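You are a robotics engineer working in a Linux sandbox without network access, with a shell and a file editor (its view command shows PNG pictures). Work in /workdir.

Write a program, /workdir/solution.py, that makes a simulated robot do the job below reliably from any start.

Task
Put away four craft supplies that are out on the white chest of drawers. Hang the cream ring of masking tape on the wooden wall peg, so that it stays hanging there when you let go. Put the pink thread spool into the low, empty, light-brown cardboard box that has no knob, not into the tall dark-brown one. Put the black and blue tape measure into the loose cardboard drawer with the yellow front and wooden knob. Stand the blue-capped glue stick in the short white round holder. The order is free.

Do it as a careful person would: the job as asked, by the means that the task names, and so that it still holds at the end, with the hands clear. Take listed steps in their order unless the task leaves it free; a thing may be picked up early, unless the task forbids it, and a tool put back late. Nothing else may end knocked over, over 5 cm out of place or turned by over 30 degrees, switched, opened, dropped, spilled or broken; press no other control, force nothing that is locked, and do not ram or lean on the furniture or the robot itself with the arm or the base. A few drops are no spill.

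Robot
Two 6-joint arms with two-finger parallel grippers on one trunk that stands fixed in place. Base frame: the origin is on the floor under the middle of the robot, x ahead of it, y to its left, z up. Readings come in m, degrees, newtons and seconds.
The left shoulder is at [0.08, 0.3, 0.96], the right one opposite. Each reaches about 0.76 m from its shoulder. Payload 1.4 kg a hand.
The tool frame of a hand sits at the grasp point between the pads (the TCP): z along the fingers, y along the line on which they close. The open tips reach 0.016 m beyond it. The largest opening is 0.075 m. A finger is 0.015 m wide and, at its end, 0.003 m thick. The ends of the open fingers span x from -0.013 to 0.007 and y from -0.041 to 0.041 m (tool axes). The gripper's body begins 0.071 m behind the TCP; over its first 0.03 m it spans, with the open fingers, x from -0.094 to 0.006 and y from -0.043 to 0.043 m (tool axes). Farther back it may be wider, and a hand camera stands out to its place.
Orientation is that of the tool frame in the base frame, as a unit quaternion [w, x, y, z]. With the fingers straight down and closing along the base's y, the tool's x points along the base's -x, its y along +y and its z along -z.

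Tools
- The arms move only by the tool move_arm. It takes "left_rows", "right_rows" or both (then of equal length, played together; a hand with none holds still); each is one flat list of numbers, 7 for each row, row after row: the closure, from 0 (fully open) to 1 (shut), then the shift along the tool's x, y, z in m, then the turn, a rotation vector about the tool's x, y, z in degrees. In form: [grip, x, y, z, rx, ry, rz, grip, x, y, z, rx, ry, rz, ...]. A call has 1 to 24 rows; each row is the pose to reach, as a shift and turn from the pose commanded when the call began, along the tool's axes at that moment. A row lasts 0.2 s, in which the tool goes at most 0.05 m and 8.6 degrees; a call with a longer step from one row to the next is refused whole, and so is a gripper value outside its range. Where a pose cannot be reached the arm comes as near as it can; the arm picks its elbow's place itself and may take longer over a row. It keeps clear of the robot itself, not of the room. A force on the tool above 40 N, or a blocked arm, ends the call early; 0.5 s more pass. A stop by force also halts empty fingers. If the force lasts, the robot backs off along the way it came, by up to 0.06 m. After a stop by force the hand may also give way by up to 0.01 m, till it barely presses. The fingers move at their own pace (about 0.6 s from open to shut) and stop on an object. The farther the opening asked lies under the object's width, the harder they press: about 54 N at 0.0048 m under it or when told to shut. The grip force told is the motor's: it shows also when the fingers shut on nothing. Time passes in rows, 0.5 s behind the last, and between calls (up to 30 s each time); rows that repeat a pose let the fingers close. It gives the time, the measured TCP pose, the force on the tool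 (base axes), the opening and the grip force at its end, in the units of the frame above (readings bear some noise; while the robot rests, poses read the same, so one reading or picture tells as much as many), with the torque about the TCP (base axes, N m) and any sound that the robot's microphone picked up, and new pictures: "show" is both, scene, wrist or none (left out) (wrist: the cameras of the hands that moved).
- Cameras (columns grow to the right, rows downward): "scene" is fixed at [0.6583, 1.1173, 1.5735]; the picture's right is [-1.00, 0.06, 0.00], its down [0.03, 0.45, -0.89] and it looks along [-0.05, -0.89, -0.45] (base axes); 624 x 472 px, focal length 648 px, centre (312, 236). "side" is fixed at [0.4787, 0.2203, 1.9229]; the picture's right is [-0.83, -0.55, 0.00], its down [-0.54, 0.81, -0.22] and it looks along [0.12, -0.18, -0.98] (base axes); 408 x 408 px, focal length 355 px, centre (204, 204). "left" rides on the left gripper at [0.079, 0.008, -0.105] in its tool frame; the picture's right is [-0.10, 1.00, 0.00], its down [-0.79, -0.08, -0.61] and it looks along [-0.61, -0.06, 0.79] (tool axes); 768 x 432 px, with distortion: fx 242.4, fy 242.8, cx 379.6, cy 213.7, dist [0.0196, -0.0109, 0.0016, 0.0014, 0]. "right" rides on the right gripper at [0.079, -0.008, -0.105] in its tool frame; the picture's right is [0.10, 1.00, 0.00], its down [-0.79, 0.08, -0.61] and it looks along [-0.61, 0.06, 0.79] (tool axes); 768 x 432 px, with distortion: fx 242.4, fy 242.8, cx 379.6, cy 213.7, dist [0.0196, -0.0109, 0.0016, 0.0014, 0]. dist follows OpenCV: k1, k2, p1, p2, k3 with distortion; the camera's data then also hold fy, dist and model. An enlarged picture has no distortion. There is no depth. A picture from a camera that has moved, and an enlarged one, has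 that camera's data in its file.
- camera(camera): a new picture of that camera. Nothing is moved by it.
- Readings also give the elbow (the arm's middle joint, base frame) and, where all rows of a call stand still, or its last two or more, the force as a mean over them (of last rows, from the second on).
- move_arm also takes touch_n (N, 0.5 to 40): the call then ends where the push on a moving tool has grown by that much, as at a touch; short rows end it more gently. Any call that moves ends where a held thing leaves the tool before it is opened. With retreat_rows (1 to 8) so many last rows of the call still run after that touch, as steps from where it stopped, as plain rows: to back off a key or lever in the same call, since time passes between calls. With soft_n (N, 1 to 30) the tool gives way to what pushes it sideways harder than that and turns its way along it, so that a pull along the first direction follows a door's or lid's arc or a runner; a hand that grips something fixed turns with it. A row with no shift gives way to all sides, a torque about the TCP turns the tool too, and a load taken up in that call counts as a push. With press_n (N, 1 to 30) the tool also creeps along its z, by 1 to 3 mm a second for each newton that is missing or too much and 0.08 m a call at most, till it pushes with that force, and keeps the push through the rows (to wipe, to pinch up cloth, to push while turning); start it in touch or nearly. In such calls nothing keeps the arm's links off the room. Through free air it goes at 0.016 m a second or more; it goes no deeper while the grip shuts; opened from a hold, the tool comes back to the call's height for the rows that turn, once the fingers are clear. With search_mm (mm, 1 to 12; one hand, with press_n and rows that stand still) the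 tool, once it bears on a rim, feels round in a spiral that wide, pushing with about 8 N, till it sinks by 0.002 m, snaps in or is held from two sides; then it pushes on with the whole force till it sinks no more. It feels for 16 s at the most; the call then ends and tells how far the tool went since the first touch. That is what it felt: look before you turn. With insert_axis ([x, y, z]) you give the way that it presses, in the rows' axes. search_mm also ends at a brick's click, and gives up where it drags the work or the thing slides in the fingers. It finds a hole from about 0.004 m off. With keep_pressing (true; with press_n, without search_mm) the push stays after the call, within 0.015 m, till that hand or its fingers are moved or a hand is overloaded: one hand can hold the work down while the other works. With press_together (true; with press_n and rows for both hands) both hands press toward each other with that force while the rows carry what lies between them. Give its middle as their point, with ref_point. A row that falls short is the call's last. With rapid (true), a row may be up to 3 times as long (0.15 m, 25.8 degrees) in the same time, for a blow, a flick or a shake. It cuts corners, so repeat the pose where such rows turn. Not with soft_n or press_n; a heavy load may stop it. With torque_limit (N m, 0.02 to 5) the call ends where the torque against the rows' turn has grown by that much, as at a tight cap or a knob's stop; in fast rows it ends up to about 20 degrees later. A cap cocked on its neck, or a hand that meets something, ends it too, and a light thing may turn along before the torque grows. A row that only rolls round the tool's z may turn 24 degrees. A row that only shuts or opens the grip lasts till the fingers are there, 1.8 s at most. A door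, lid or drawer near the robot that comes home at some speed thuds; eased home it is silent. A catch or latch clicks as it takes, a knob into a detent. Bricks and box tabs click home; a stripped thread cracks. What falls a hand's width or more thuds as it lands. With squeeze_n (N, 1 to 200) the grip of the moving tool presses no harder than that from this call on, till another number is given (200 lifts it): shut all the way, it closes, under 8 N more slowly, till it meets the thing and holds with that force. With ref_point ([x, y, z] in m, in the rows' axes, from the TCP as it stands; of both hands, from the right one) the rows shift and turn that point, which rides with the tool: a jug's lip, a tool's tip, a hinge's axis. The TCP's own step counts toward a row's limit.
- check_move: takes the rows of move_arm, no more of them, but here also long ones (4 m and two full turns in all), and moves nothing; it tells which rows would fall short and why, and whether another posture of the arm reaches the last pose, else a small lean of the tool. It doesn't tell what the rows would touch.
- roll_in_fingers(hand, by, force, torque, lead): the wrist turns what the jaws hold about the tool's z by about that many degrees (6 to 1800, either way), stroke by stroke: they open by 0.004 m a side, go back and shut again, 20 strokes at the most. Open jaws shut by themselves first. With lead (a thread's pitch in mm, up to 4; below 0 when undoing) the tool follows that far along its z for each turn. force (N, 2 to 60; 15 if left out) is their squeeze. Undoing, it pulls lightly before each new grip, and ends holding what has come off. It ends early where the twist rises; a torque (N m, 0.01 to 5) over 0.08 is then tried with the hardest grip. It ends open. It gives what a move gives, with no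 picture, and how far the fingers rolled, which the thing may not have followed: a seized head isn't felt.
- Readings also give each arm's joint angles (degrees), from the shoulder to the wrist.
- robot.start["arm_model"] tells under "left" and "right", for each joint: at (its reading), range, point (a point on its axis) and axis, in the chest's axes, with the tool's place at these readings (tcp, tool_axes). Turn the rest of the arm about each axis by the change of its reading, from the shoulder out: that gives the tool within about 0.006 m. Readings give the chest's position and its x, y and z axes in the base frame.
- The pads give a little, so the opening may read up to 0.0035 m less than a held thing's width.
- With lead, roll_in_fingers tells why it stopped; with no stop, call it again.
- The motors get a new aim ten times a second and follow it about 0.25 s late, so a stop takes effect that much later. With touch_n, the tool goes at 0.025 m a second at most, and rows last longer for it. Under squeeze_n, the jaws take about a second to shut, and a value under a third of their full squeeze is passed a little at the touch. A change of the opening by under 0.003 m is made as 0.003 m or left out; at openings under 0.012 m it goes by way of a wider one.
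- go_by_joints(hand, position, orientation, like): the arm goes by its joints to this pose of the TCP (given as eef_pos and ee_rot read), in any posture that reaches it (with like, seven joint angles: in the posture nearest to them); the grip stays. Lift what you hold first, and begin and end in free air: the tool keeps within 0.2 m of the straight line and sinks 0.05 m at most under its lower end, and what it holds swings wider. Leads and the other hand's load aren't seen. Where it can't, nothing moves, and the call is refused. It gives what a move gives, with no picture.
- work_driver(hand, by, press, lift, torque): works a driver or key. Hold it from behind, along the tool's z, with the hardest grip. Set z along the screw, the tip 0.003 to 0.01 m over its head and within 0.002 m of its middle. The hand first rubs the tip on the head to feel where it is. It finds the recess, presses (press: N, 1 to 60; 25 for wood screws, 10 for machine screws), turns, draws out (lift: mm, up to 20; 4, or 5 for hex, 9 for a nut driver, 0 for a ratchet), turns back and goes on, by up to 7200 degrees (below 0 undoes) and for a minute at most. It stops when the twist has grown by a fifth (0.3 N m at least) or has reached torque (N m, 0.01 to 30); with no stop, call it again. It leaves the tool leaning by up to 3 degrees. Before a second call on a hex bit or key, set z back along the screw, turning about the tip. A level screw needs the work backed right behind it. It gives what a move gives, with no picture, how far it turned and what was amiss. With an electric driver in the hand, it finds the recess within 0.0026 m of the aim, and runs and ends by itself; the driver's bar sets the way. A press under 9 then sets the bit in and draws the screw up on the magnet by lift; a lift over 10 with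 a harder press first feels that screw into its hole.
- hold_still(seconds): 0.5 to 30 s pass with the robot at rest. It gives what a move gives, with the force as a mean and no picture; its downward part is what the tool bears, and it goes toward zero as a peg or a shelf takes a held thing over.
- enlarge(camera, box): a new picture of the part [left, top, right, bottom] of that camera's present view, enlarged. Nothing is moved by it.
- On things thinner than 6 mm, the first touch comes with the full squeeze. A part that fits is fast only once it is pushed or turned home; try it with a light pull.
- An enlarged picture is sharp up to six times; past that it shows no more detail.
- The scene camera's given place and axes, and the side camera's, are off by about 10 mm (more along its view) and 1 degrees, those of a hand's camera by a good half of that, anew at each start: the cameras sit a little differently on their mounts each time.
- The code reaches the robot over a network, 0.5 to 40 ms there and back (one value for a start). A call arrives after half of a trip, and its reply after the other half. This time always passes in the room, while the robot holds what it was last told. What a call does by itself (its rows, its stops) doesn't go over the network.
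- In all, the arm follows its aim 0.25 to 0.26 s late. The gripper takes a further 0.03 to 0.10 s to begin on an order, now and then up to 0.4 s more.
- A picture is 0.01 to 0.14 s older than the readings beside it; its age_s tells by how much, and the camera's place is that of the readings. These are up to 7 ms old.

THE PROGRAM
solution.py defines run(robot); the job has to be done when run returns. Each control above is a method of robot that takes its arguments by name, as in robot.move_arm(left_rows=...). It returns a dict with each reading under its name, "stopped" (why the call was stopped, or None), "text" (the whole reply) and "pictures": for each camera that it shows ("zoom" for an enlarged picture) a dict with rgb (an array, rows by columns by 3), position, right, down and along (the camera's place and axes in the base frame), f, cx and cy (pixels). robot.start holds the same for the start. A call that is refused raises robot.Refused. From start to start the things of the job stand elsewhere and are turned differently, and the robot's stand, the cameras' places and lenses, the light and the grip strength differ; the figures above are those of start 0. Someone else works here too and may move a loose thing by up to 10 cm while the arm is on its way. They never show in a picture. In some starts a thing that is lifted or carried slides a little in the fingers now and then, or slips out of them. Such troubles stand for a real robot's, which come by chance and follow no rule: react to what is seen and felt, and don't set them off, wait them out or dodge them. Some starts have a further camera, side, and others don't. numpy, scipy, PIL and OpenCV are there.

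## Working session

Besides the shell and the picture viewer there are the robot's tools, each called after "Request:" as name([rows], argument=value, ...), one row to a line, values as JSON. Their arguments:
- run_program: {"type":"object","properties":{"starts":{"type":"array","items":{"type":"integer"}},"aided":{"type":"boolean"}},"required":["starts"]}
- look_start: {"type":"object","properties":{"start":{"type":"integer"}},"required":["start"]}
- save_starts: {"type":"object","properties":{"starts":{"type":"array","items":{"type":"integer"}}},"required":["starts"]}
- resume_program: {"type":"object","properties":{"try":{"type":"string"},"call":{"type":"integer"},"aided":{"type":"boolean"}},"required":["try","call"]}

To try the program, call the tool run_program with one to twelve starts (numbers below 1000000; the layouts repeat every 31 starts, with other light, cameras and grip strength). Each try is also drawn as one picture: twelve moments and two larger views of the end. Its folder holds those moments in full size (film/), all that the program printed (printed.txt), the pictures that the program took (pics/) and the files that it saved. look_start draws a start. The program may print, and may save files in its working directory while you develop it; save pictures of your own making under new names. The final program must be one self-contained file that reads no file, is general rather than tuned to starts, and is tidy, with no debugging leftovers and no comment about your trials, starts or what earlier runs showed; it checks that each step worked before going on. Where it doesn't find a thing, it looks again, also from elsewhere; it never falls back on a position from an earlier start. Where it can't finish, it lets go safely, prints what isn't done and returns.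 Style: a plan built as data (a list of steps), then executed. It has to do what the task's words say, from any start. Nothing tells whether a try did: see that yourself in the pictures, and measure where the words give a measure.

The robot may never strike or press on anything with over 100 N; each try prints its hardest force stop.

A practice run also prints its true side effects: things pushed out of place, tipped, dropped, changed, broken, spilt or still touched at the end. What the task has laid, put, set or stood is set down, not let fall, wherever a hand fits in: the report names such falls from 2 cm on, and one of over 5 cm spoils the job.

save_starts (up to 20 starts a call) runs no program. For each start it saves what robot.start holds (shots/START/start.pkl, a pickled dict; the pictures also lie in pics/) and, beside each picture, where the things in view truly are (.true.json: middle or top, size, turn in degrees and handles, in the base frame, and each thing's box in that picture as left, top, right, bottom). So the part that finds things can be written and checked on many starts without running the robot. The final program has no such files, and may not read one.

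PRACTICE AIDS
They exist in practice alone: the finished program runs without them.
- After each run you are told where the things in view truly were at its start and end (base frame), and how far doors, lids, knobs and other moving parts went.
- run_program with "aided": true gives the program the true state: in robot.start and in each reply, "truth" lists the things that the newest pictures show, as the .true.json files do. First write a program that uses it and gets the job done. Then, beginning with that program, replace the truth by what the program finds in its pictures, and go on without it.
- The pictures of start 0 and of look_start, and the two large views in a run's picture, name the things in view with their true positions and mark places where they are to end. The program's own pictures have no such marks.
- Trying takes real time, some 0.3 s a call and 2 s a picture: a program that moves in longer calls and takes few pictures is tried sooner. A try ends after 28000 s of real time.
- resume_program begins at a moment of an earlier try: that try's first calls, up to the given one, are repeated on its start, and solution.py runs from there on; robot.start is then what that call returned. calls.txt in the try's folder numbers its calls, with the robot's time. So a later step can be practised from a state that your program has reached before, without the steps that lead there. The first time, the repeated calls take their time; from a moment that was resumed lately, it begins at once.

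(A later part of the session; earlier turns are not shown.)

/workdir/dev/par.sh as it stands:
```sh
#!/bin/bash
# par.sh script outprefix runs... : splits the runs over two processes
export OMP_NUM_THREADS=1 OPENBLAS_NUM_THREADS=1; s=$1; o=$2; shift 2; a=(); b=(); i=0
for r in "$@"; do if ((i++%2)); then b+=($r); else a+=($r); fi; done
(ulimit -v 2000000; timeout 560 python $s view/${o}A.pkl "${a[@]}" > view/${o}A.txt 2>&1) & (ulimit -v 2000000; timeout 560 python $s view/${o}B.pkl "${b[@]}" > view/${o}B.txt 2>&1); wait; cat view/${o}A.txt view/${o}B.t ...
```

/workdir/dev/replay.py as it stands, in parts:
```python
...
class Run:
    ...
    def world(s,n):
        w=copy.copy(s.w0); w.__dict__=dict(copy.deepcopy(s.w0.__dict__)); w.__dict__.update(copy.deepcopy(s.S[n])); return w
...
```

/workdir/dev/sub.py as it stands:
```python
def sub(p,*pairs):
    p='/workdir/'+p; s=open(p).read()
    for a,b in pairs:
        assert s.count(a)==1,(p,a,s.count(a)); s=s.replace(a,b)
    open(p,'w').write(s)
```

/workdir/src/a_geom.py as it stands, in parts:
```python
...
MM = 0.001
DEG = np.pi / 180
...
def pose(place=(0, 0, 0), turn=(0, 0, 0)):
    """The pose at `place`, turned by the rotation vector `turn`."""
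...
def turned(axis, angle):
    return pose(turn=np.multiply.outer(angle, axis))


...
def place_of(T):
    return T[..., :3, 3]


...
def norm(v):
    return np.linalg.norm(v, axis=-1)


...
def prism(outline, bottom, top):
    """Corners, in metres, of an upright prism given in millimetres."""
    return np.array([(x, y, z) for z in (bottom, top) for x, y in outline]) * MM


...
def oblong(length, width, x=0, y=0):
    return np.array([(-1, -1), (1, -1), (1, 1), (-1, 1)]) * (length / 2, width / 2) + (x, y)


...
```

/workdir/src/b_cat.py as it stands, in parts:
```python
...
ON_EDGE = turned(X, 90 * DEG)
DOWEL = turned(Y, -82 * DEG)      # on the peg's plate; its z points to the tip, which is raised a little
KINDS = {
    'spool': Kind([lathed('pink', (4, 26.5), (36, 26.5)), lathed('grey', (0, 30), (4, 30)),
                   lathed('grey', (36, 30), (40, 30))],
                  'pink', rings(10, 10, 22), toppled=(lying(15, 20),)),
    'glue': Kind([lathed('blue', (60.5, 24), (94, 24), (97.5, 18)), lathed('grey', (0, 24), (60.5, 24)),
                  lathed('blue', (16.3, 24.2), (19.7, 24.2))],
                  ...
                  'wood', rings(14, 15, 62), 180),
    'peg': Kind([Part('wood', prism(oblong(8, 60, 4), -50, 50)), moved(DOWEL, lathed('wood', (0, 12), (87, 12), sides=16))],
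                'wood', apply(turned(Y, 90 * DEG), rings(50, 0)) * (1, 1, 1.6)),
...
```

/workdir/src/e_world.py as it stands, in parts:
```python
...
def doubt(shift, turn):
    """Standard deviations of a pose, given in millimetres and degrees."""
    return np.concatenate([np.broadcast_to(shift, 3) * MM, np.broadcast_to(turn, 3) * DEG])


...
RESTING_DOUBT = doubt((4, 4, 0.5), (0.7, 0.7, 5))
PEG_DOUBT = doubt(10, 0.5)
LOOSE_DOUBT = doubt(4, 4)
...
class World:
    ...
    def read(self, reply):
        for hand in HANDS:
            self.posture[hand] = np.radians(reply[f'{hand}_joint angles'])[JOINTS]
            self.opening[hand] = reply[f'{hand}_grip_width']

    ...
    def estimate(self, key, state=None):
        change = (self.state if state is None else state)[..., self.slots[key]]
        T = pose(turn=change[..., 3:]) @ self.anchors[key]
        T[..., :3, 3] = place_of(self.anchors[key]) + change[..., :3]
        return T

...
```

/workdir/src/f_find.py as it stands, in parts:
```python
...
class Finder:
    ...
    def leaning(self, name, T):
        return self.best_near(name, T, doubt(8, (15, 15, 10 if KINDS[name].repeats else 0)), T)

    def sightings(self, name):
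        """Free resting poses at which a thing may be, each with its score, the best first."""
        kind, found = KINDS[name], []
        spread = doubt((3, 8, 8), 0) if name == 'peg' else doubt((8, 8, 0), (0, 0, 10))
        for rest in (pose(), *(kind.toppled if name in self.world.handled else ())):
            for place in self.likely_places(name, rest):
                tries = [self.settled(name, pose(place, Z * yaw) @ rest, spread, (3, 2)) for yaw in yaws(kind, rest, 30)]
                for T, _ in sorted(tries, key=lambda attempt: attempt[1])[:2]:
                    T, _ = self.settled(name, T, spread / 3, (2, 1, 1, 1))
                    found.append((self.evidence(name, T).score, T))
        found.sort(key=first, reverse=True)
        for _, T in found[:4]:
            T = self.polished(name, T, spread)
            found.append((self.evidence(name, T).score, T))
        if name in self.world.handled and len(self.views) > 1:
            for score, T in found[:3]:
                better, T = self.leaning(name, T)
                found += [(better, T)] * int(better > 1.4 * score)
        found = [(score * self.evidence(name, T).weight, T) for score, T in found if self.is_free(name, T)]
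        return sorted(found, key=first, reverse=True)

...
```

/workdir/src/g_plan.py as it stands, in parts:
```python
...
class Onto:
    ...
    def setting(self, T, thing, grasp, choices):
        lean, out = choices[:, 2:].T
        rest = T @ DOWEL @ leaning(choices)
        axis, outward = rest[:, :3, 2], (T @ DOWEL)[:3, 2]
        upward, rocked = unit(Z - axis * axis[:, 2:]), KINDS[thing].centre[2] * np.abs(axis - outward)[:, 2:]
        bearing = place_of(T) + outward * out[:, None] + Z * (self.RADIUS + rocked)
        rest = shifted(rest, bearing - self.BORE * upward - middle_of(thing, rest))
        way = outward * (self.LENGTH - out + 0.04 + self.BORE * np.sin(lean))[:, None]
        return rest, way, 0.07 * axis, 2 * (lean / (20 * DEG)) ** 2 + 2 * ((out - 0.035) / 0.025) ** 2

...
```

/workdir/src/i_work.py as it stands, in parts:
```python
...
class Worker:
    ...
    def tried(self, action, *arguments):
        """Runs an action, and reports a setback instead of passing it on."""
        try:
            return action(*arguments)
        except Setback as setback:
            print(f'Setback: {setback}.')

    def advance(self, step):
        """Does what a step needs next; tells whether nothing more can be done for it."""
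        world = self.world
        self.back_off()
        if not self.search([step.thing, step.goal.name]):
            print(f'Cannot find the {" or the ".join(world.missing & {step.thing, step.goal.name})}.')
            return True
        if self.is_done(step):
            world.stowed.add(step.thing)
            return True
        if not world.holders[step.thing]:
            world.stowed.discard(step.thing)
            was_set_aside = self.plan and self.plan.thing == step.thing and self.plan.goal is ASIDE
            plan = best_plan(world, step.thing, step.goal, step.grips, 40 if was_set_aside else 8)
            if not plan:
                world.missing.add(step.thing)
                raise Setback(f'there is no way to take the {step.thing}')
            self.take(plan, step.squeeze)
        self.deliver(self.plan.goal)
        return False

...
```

View /workdir/runs/014_start279/film.png

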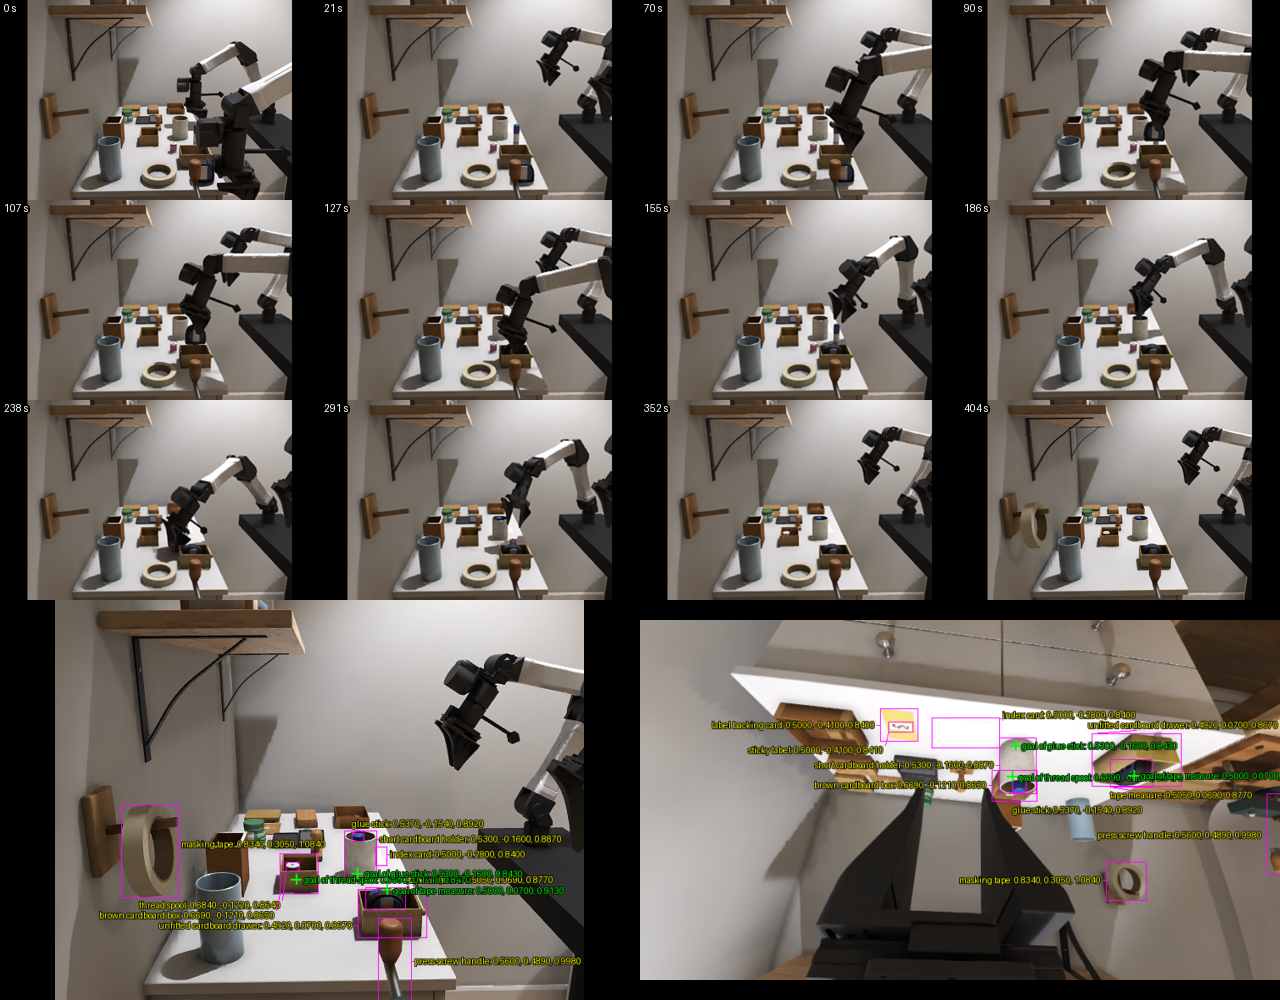

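```bash
cd /workdir && python - <<'E'
exec(open('/workdir/dev/sub.py').read())
sub('src/e_world.py',("PEG_DOUBT = doubt(10, 0.5)","PEG_DOUBT = doubt((2, 10, 10), 0.5)"))
sub('src/i_work.py',("40 if was_set_aside else 8)","40 if was_set_aside else 15)"),
("""        \"\"\"Runs an action, and reports a setback instead of passing it on.\"\"\"
        try:
            return action(*arguments)
        except Setback as setback:
""","""        \"\"\"Runs an action, and reports a setback or a failed computation instead of passing it on.\"\"\"
        try:
            return action(*arguments)
        except (Setback, ValueError, LookupError) as setback:
"""))
sub('src/f_find.py',
("""        kind, found = KINDS[name], []
        spread = doubt((3, 8, 8), 0) if name == 'peg' else doubt((8, 8, 0), (0, 0, 10))
        for rest in (pose(), *(kind.toppled if name in self.world.handled else ())):
""","""        world, kind, found = self.world, KINDS[name], []
        spread = doubt((3, 8, 8), 0) if name == 'peg' else doubt((8, 8, 0), (0, 0, 10))
        has_vanished = name in world.missing and name in world.anchors
        for rest in (pose(), *(kind.toppled if has_vanished or name in world.handled else ())):
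"""),
("if name in self.world.handled and len(self.views) > 1:","if name in world.handled and len(self.views) > 1:"))
E
./build.sh dev; dev/par.sh dev/t_surv3.py s $(ls runs | grep 014_) | cut -c1-220
```

```text
1784 solution.py
014_start206 21s miss {'spool'} -6>-8 -6>-6 glu 0.42 mea 0.22 rin 0.45 tum 0.34 hol 0.32 tal 0.28 dra 0.33 box 0.37 sta 0.26 peg 0.44 peg [483.  83. 263.]
014_start208 22s miss  -3>-5 -4>-4 spo 0.25 glu 0.47 mea 0.26 rin 0.47 tum 0.35 hol 0.32 tal 0.29 dra 0.28 box 0.36 sta 0.28 peg 0.47 peg [488.  86. 258.]
014_start249 22s miss  -7>-9 -9>-11 spo 0.18(3 -3) glu 0.49 mea 0.16 rin 0.42 tum 0.31 hol 0.30 tal 0.21 dra 0.37 box 0.34 sta 0.29 peg 0.44 peg [474.  77. 269.]
014_start256 22s miss  -3>-4 -5>-6 spo 0.21 glu 0.43 mea 0.27 rin 0.53 tum 0.38 hol 0.38 tal 0.33 dra 0.33 box 0.42 sta 0.30 peg 0.42 peg [482.  83. 263.]
014_start270 25s miss  -1>-3 -6>-6 spo 0.23 glu 0.51 mea 0.22 rin 0.45 tum 0.35 hol 0.28 tal 0.28 dra 0.28 box 0.34 sta 0.27 peg 0.43 peg [481.  82. 262.]
014_start280 25s miss  -6>-7 -6>-7 spo 0.37 glu 0.48 mea 0.18 rin 0.52 tum 0.36 hol 0.39 tal 0.26 dra 0.42 box 0.45 sta 0.34 peg 0.47 peg [473.  76. 269.]
014_start207 20s miss  -4>-5 -4>-5 spo 0.25 glu 0.40 mea 0.26 rin 0.53 tum 0.38 hol 0.39 tal 0.31 dra 0.35 box 0.42 sta 0.32 peg 0.47 peg [480.  84. 262.]
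014_start209 23s miss  -6>-7 -4>-8 spo 0.17 glu 0.46 mea 0.27 rin 0.51 tum 0.40 hol 0.35 tal 0.36 dra 0.37 box 0.41 sta 0.31 peg 0.57 peg [488.  87. 259.]
014_start251 23s miss  -3>-4 -4>-4 spo 0.20 glu 0.41 mea 0.24 rin 0.53 tum 0.43 hol 0.36 tal 0.29 dra 0.35 box 0.42 sta 0.30 peg 0.51 peg [473.  76. 268.]
014_start269 25s miss  -5>-7 -8>-9 spo 0.17 glu 0.43 mea 0.24 rin 0.51 tum 0.39 hol 0.33 tal 0.25 dra 0.34 box 0.37 sta 0.30 peg 0.33 peg [478.  80. 265.]
014_start279 21s miss  1>1 -0>1 spo 0.21(4 -2) glu 0.44 mea 0.31 rin 0.52 tum 0.50 hol 0.40 tal 0.42 dra 0.33 box 0.43 sta 0.32 peg 0.50 peg [476.  79. 266.]
014_start301 23s miss  -2>-4 -5>-5 spo 0.26 glu 0.50 mea 0.24 rin 0.49 tum 0.38 hol 0.37 tal 0.32 dra 0.31 box 0.39 sta 0.29 peg 0.45 peg [483.  83. 260.]
```

```bash
cd /workdir && export OMP_NUM_THREADS=1 OPENBLAS_NUM_THREADS=1 && cat > dev/t_pegtrack.py <<'E'
exec(open('/workdir/dev/replay.py').read())
for d in sys.argv[1:]:
    R=Run(d); out=[]; last=None
    for n in R.looks:
        w=R.world(-n); p=place_of(w.estimate('peg'))/MM
        if last is None or norm(p-last)>2.5: out.append('#%d%s %.0f %.0f %.0f'%(n,'*'*bool(w.holders.get('ring')),*p)); last=p
    print(d[4:],[l[16:45] for l in open(R.d+'/dev.txt') if 'put peg' in l],*out,'end',p.round(),'sd',(np.sqrt(np.diag(w.cov)[w.slots['peg']][:3])/MM).round(1),sep=' | ')
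E
python dev/t_pegtrack.py $(ls runs | grep 014_)
```

```text
start206 | [' [443.6  83.3 264.3] tilt 0 ('] | #19 474 76 267 | #84 472 76 268 | end | [470.  75. 269.] | sd | [0.6 0.6 0.5]
start207 | [' [441.7  81.4 262.2] tilt 0 ('] | #20 478 82 265 | #34 475 79 267 | end | [473.  78. 268.] | sd | [1.  0.8 0.7]
start208 | [' [442.4  77.2 264.5] tilt 0 ('] | #20 479 79 264 | #95 471 75 267 | end | [470.  75. 268.] | sd | [0.8 0.8 0.5]
start209 | [' [438.2  73.5 263.5] tilt 0 ('] | #20 476 78 265 | #34 473 76 267 | #58 471 76 268 | end | [470.  76. 268.] | sd | [0.9 0.8 0.6]
start249 | [' [436.9  76.1 268.7] tilt 0 ('] | #20 470 76 269 | end | [469.  75. 268.] | sd | [0.7 0.5 0.6]
start251 | [' [435.   75.5 267.4] tilt 0 ('] | #20 469 74 269 | end | [469.  75. 269.] | sd | [0.7 0.5 0.5]
start256 | [' [442.3  79.5 264.2] tilt 0 ('] | #20 477 79 265 | #32 473 76 267 | #42 471 75 269 | end | [471.  76. 269.] | sd | [1.  0.8 0.7]
start269 | [' [444.7  84.3 261.3] tilt 0 ('] | #20 480 82 264 | #32 473 76 268 | #42 471 76 270 | end | [470.  76. 269.] | sd | [1.  0.7 0.6]
start270 | [' [444.6  83.4 257.1] tilt 0 ('] | #20 474 77 265 | #37 470 75 267 | end | [469.  75. 268.] | sd | [0.7 0.7 0.5]
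start279 | [' [440.5  81.2 264.7] tilt 0 ('] | #20 478 81 264 | #32 472 76 268 | #150 469 76 269 | end | [469.  76. 269.] | sd | [0.9 0.7 0.6]
start280 | [' [435.8  76.  269.1] tilt 0 ('] | #20 470 76 269 | end | [469.  76. 268.] | sd | [1.  0.7 0.7]
start301 | [' [442.6  78.5 261.4] tilt 0 ('] | #20 479 79 263 | #55 471 75 267 | #132 469 75 268 | end | [469.  75. 268.] | sd | [0.6 0.5 0.5]
```

```bash
cd /workdir && python - <<'E'
exec(open('/workdir/dev/sub.py').read())
sub('src/e_world.py',("PEG_DOUBT = doubt((2, 10, 10), 0.5)","PEG_DOUBT = doubt((1, 10, 10), 0.5)"))
sub('src/b_cat.py',("DOWEL = turned(Y, -82 * DEG)      # on the peg's plate; its z points to the tip, which is raised a little",
"DOWEL = pose(-4 * MM * X, -82 * DEG * Y)      # on the peg's plate; its z points to the tip, which is raised a little"),
("prism(oblong(8, 60, 4), -50, 50)","prism(oblong(8, 60), -50, 50)"))
sub('src/f_find.py',("doubt((3, 8, 8), 0) if name == 'peg'","doubt((0, 8, 8), 0) if name == 'peg'"))
sub('src/g_plan.py',("""        rest = T @ DOWEL @ leaning(choices)
        axis, outward = rest[:, :3, 2], (T @ DOWEL)[:3, 2]
""","""        dowel = T @ DOWEL
        rest = dowel @ leaning(choices)
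        axis, outward = rest[:, :3, 2], dowel[:3, 2]
"""),("bearing = place_of(T) + outward","bearing = place_of(dowel) + outward"))
E
./build.sh dev; dev/par.sh dev/t_surv3.py s $(ls runs | grep 014_) | cut -c1-220
```

```text
1785 solution.py
014_start206 25s miss  -6>-8 -6>-6 spo 0.13 glu 0.42 mea 0.22 rin 0.45 tum 0.34 hol 0.32 tal 0.28 dra 0.33 box 0.37 sta 0.26 peg 0.46 peg [474.  74. 269.]
014_start208 24s miss  -3>-5 -4>-4 spo 0.27 glu 0.51 mea 0.26 rin 0.48 tum 0.36 hol 0.32 tal 0.30 dra 0.30 box 0.36 sta 0.29 peg 0.47 peg [474.  73. 269.]
014_start249 24s miss  -7>-9 -9>-11 spo 0.19(4 -2) glu 0.50 mea 0.14 rin 0.42 tum 0.32 hol 0.29 tal 0.22 dra 0.37 box 0.34 sta 0.29 peg 0.45 peg [474.  75. 270.]
014_start256 22s miss  -3>-4 -5>-6 spo 0.21 glu 0.43 mea 0.27 rin 0.53 tum 0.39 hol 0.39 tal 0.33 dra 0.33 box 0.42 sta 0.30 peg 0.44 peg [474.  73. 268.]
014_start270 23s miss  -1>-3 -6>-6 spo 0.26 glu 0.50 mea 0.22 rin 0.45 tum 0.34 hol 0.29 tal 0.28 dra 0.28 box 0.34 sta 0.27 peg 0.43 peg [474.  74. 267.]
014_start280 22s miss  -6>-7 -6>-7 spo 0.35 glu 0.47 mea 0.18 rin 0.51 tum 0.36 hol 0.39 tal 0.25 dra 0.42 box 0.45 sta 0.34 peg 0.45 peg [474.  76. 269.]
014_start207 23s miss  -4>-5 -4>-5 spo 0.24 glu 0.41 mea 0.26 rin 0.53 tum 0.38 hol 0.40 tal 0.31 dra 0.35 box 0.42 sta 0.32 peg 0.49 peg [474.  75. 268.]
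014_start209 23s miss  -6>-7 -4>-8 spo 0.18 glu 0.46 mea 0.27 rin 0.51 tum 0.40 hol 0.35 tal 0.35 dra 0.37 box 0.41 sta 0.31 peg 0.57 peg [474.  73. 269.]
014_start251 25s miss  -3>-4 -4>-4 spo 0.21 glu 0.42 mea 0.24 rin 0.53 tum 0.42 hol 0.36 tal 0.29 dra 0.35 box 0.42 sta 0.30 peg 0.52 peg [474.  74. 269.]
014_start269 25s miss  -5>-7 -8>-9 spo 0.16 glu 0.44 mea 0.24 rin 0.51 tum 0.39 hol 0.33 tal 0.25 dra 0.34 box 0.37 sta 0.30 peg 0.32 peg [474.  74. 269.]
014_start279 20s miss  1>1 -0>1 spo 0.22(3 -2) glu 0.43 mea 0.31 rin 0.51 tum 0.51 hol 0.40 tal 0.42 dra 0.33 box 0.43 sta 0.32 peg 0.50 peg [474.  74. 269.]
014_start301 20s miss  -2>-4 -5>-5 spo 0.25 glu 0.50 mea 0.25 rin 0.49 tum 0.38 hol 0.36 tal 0.32 dra 0.31 box 0.39 sta 0.30 peg 0.44 peg [474.  74. 267.]
```

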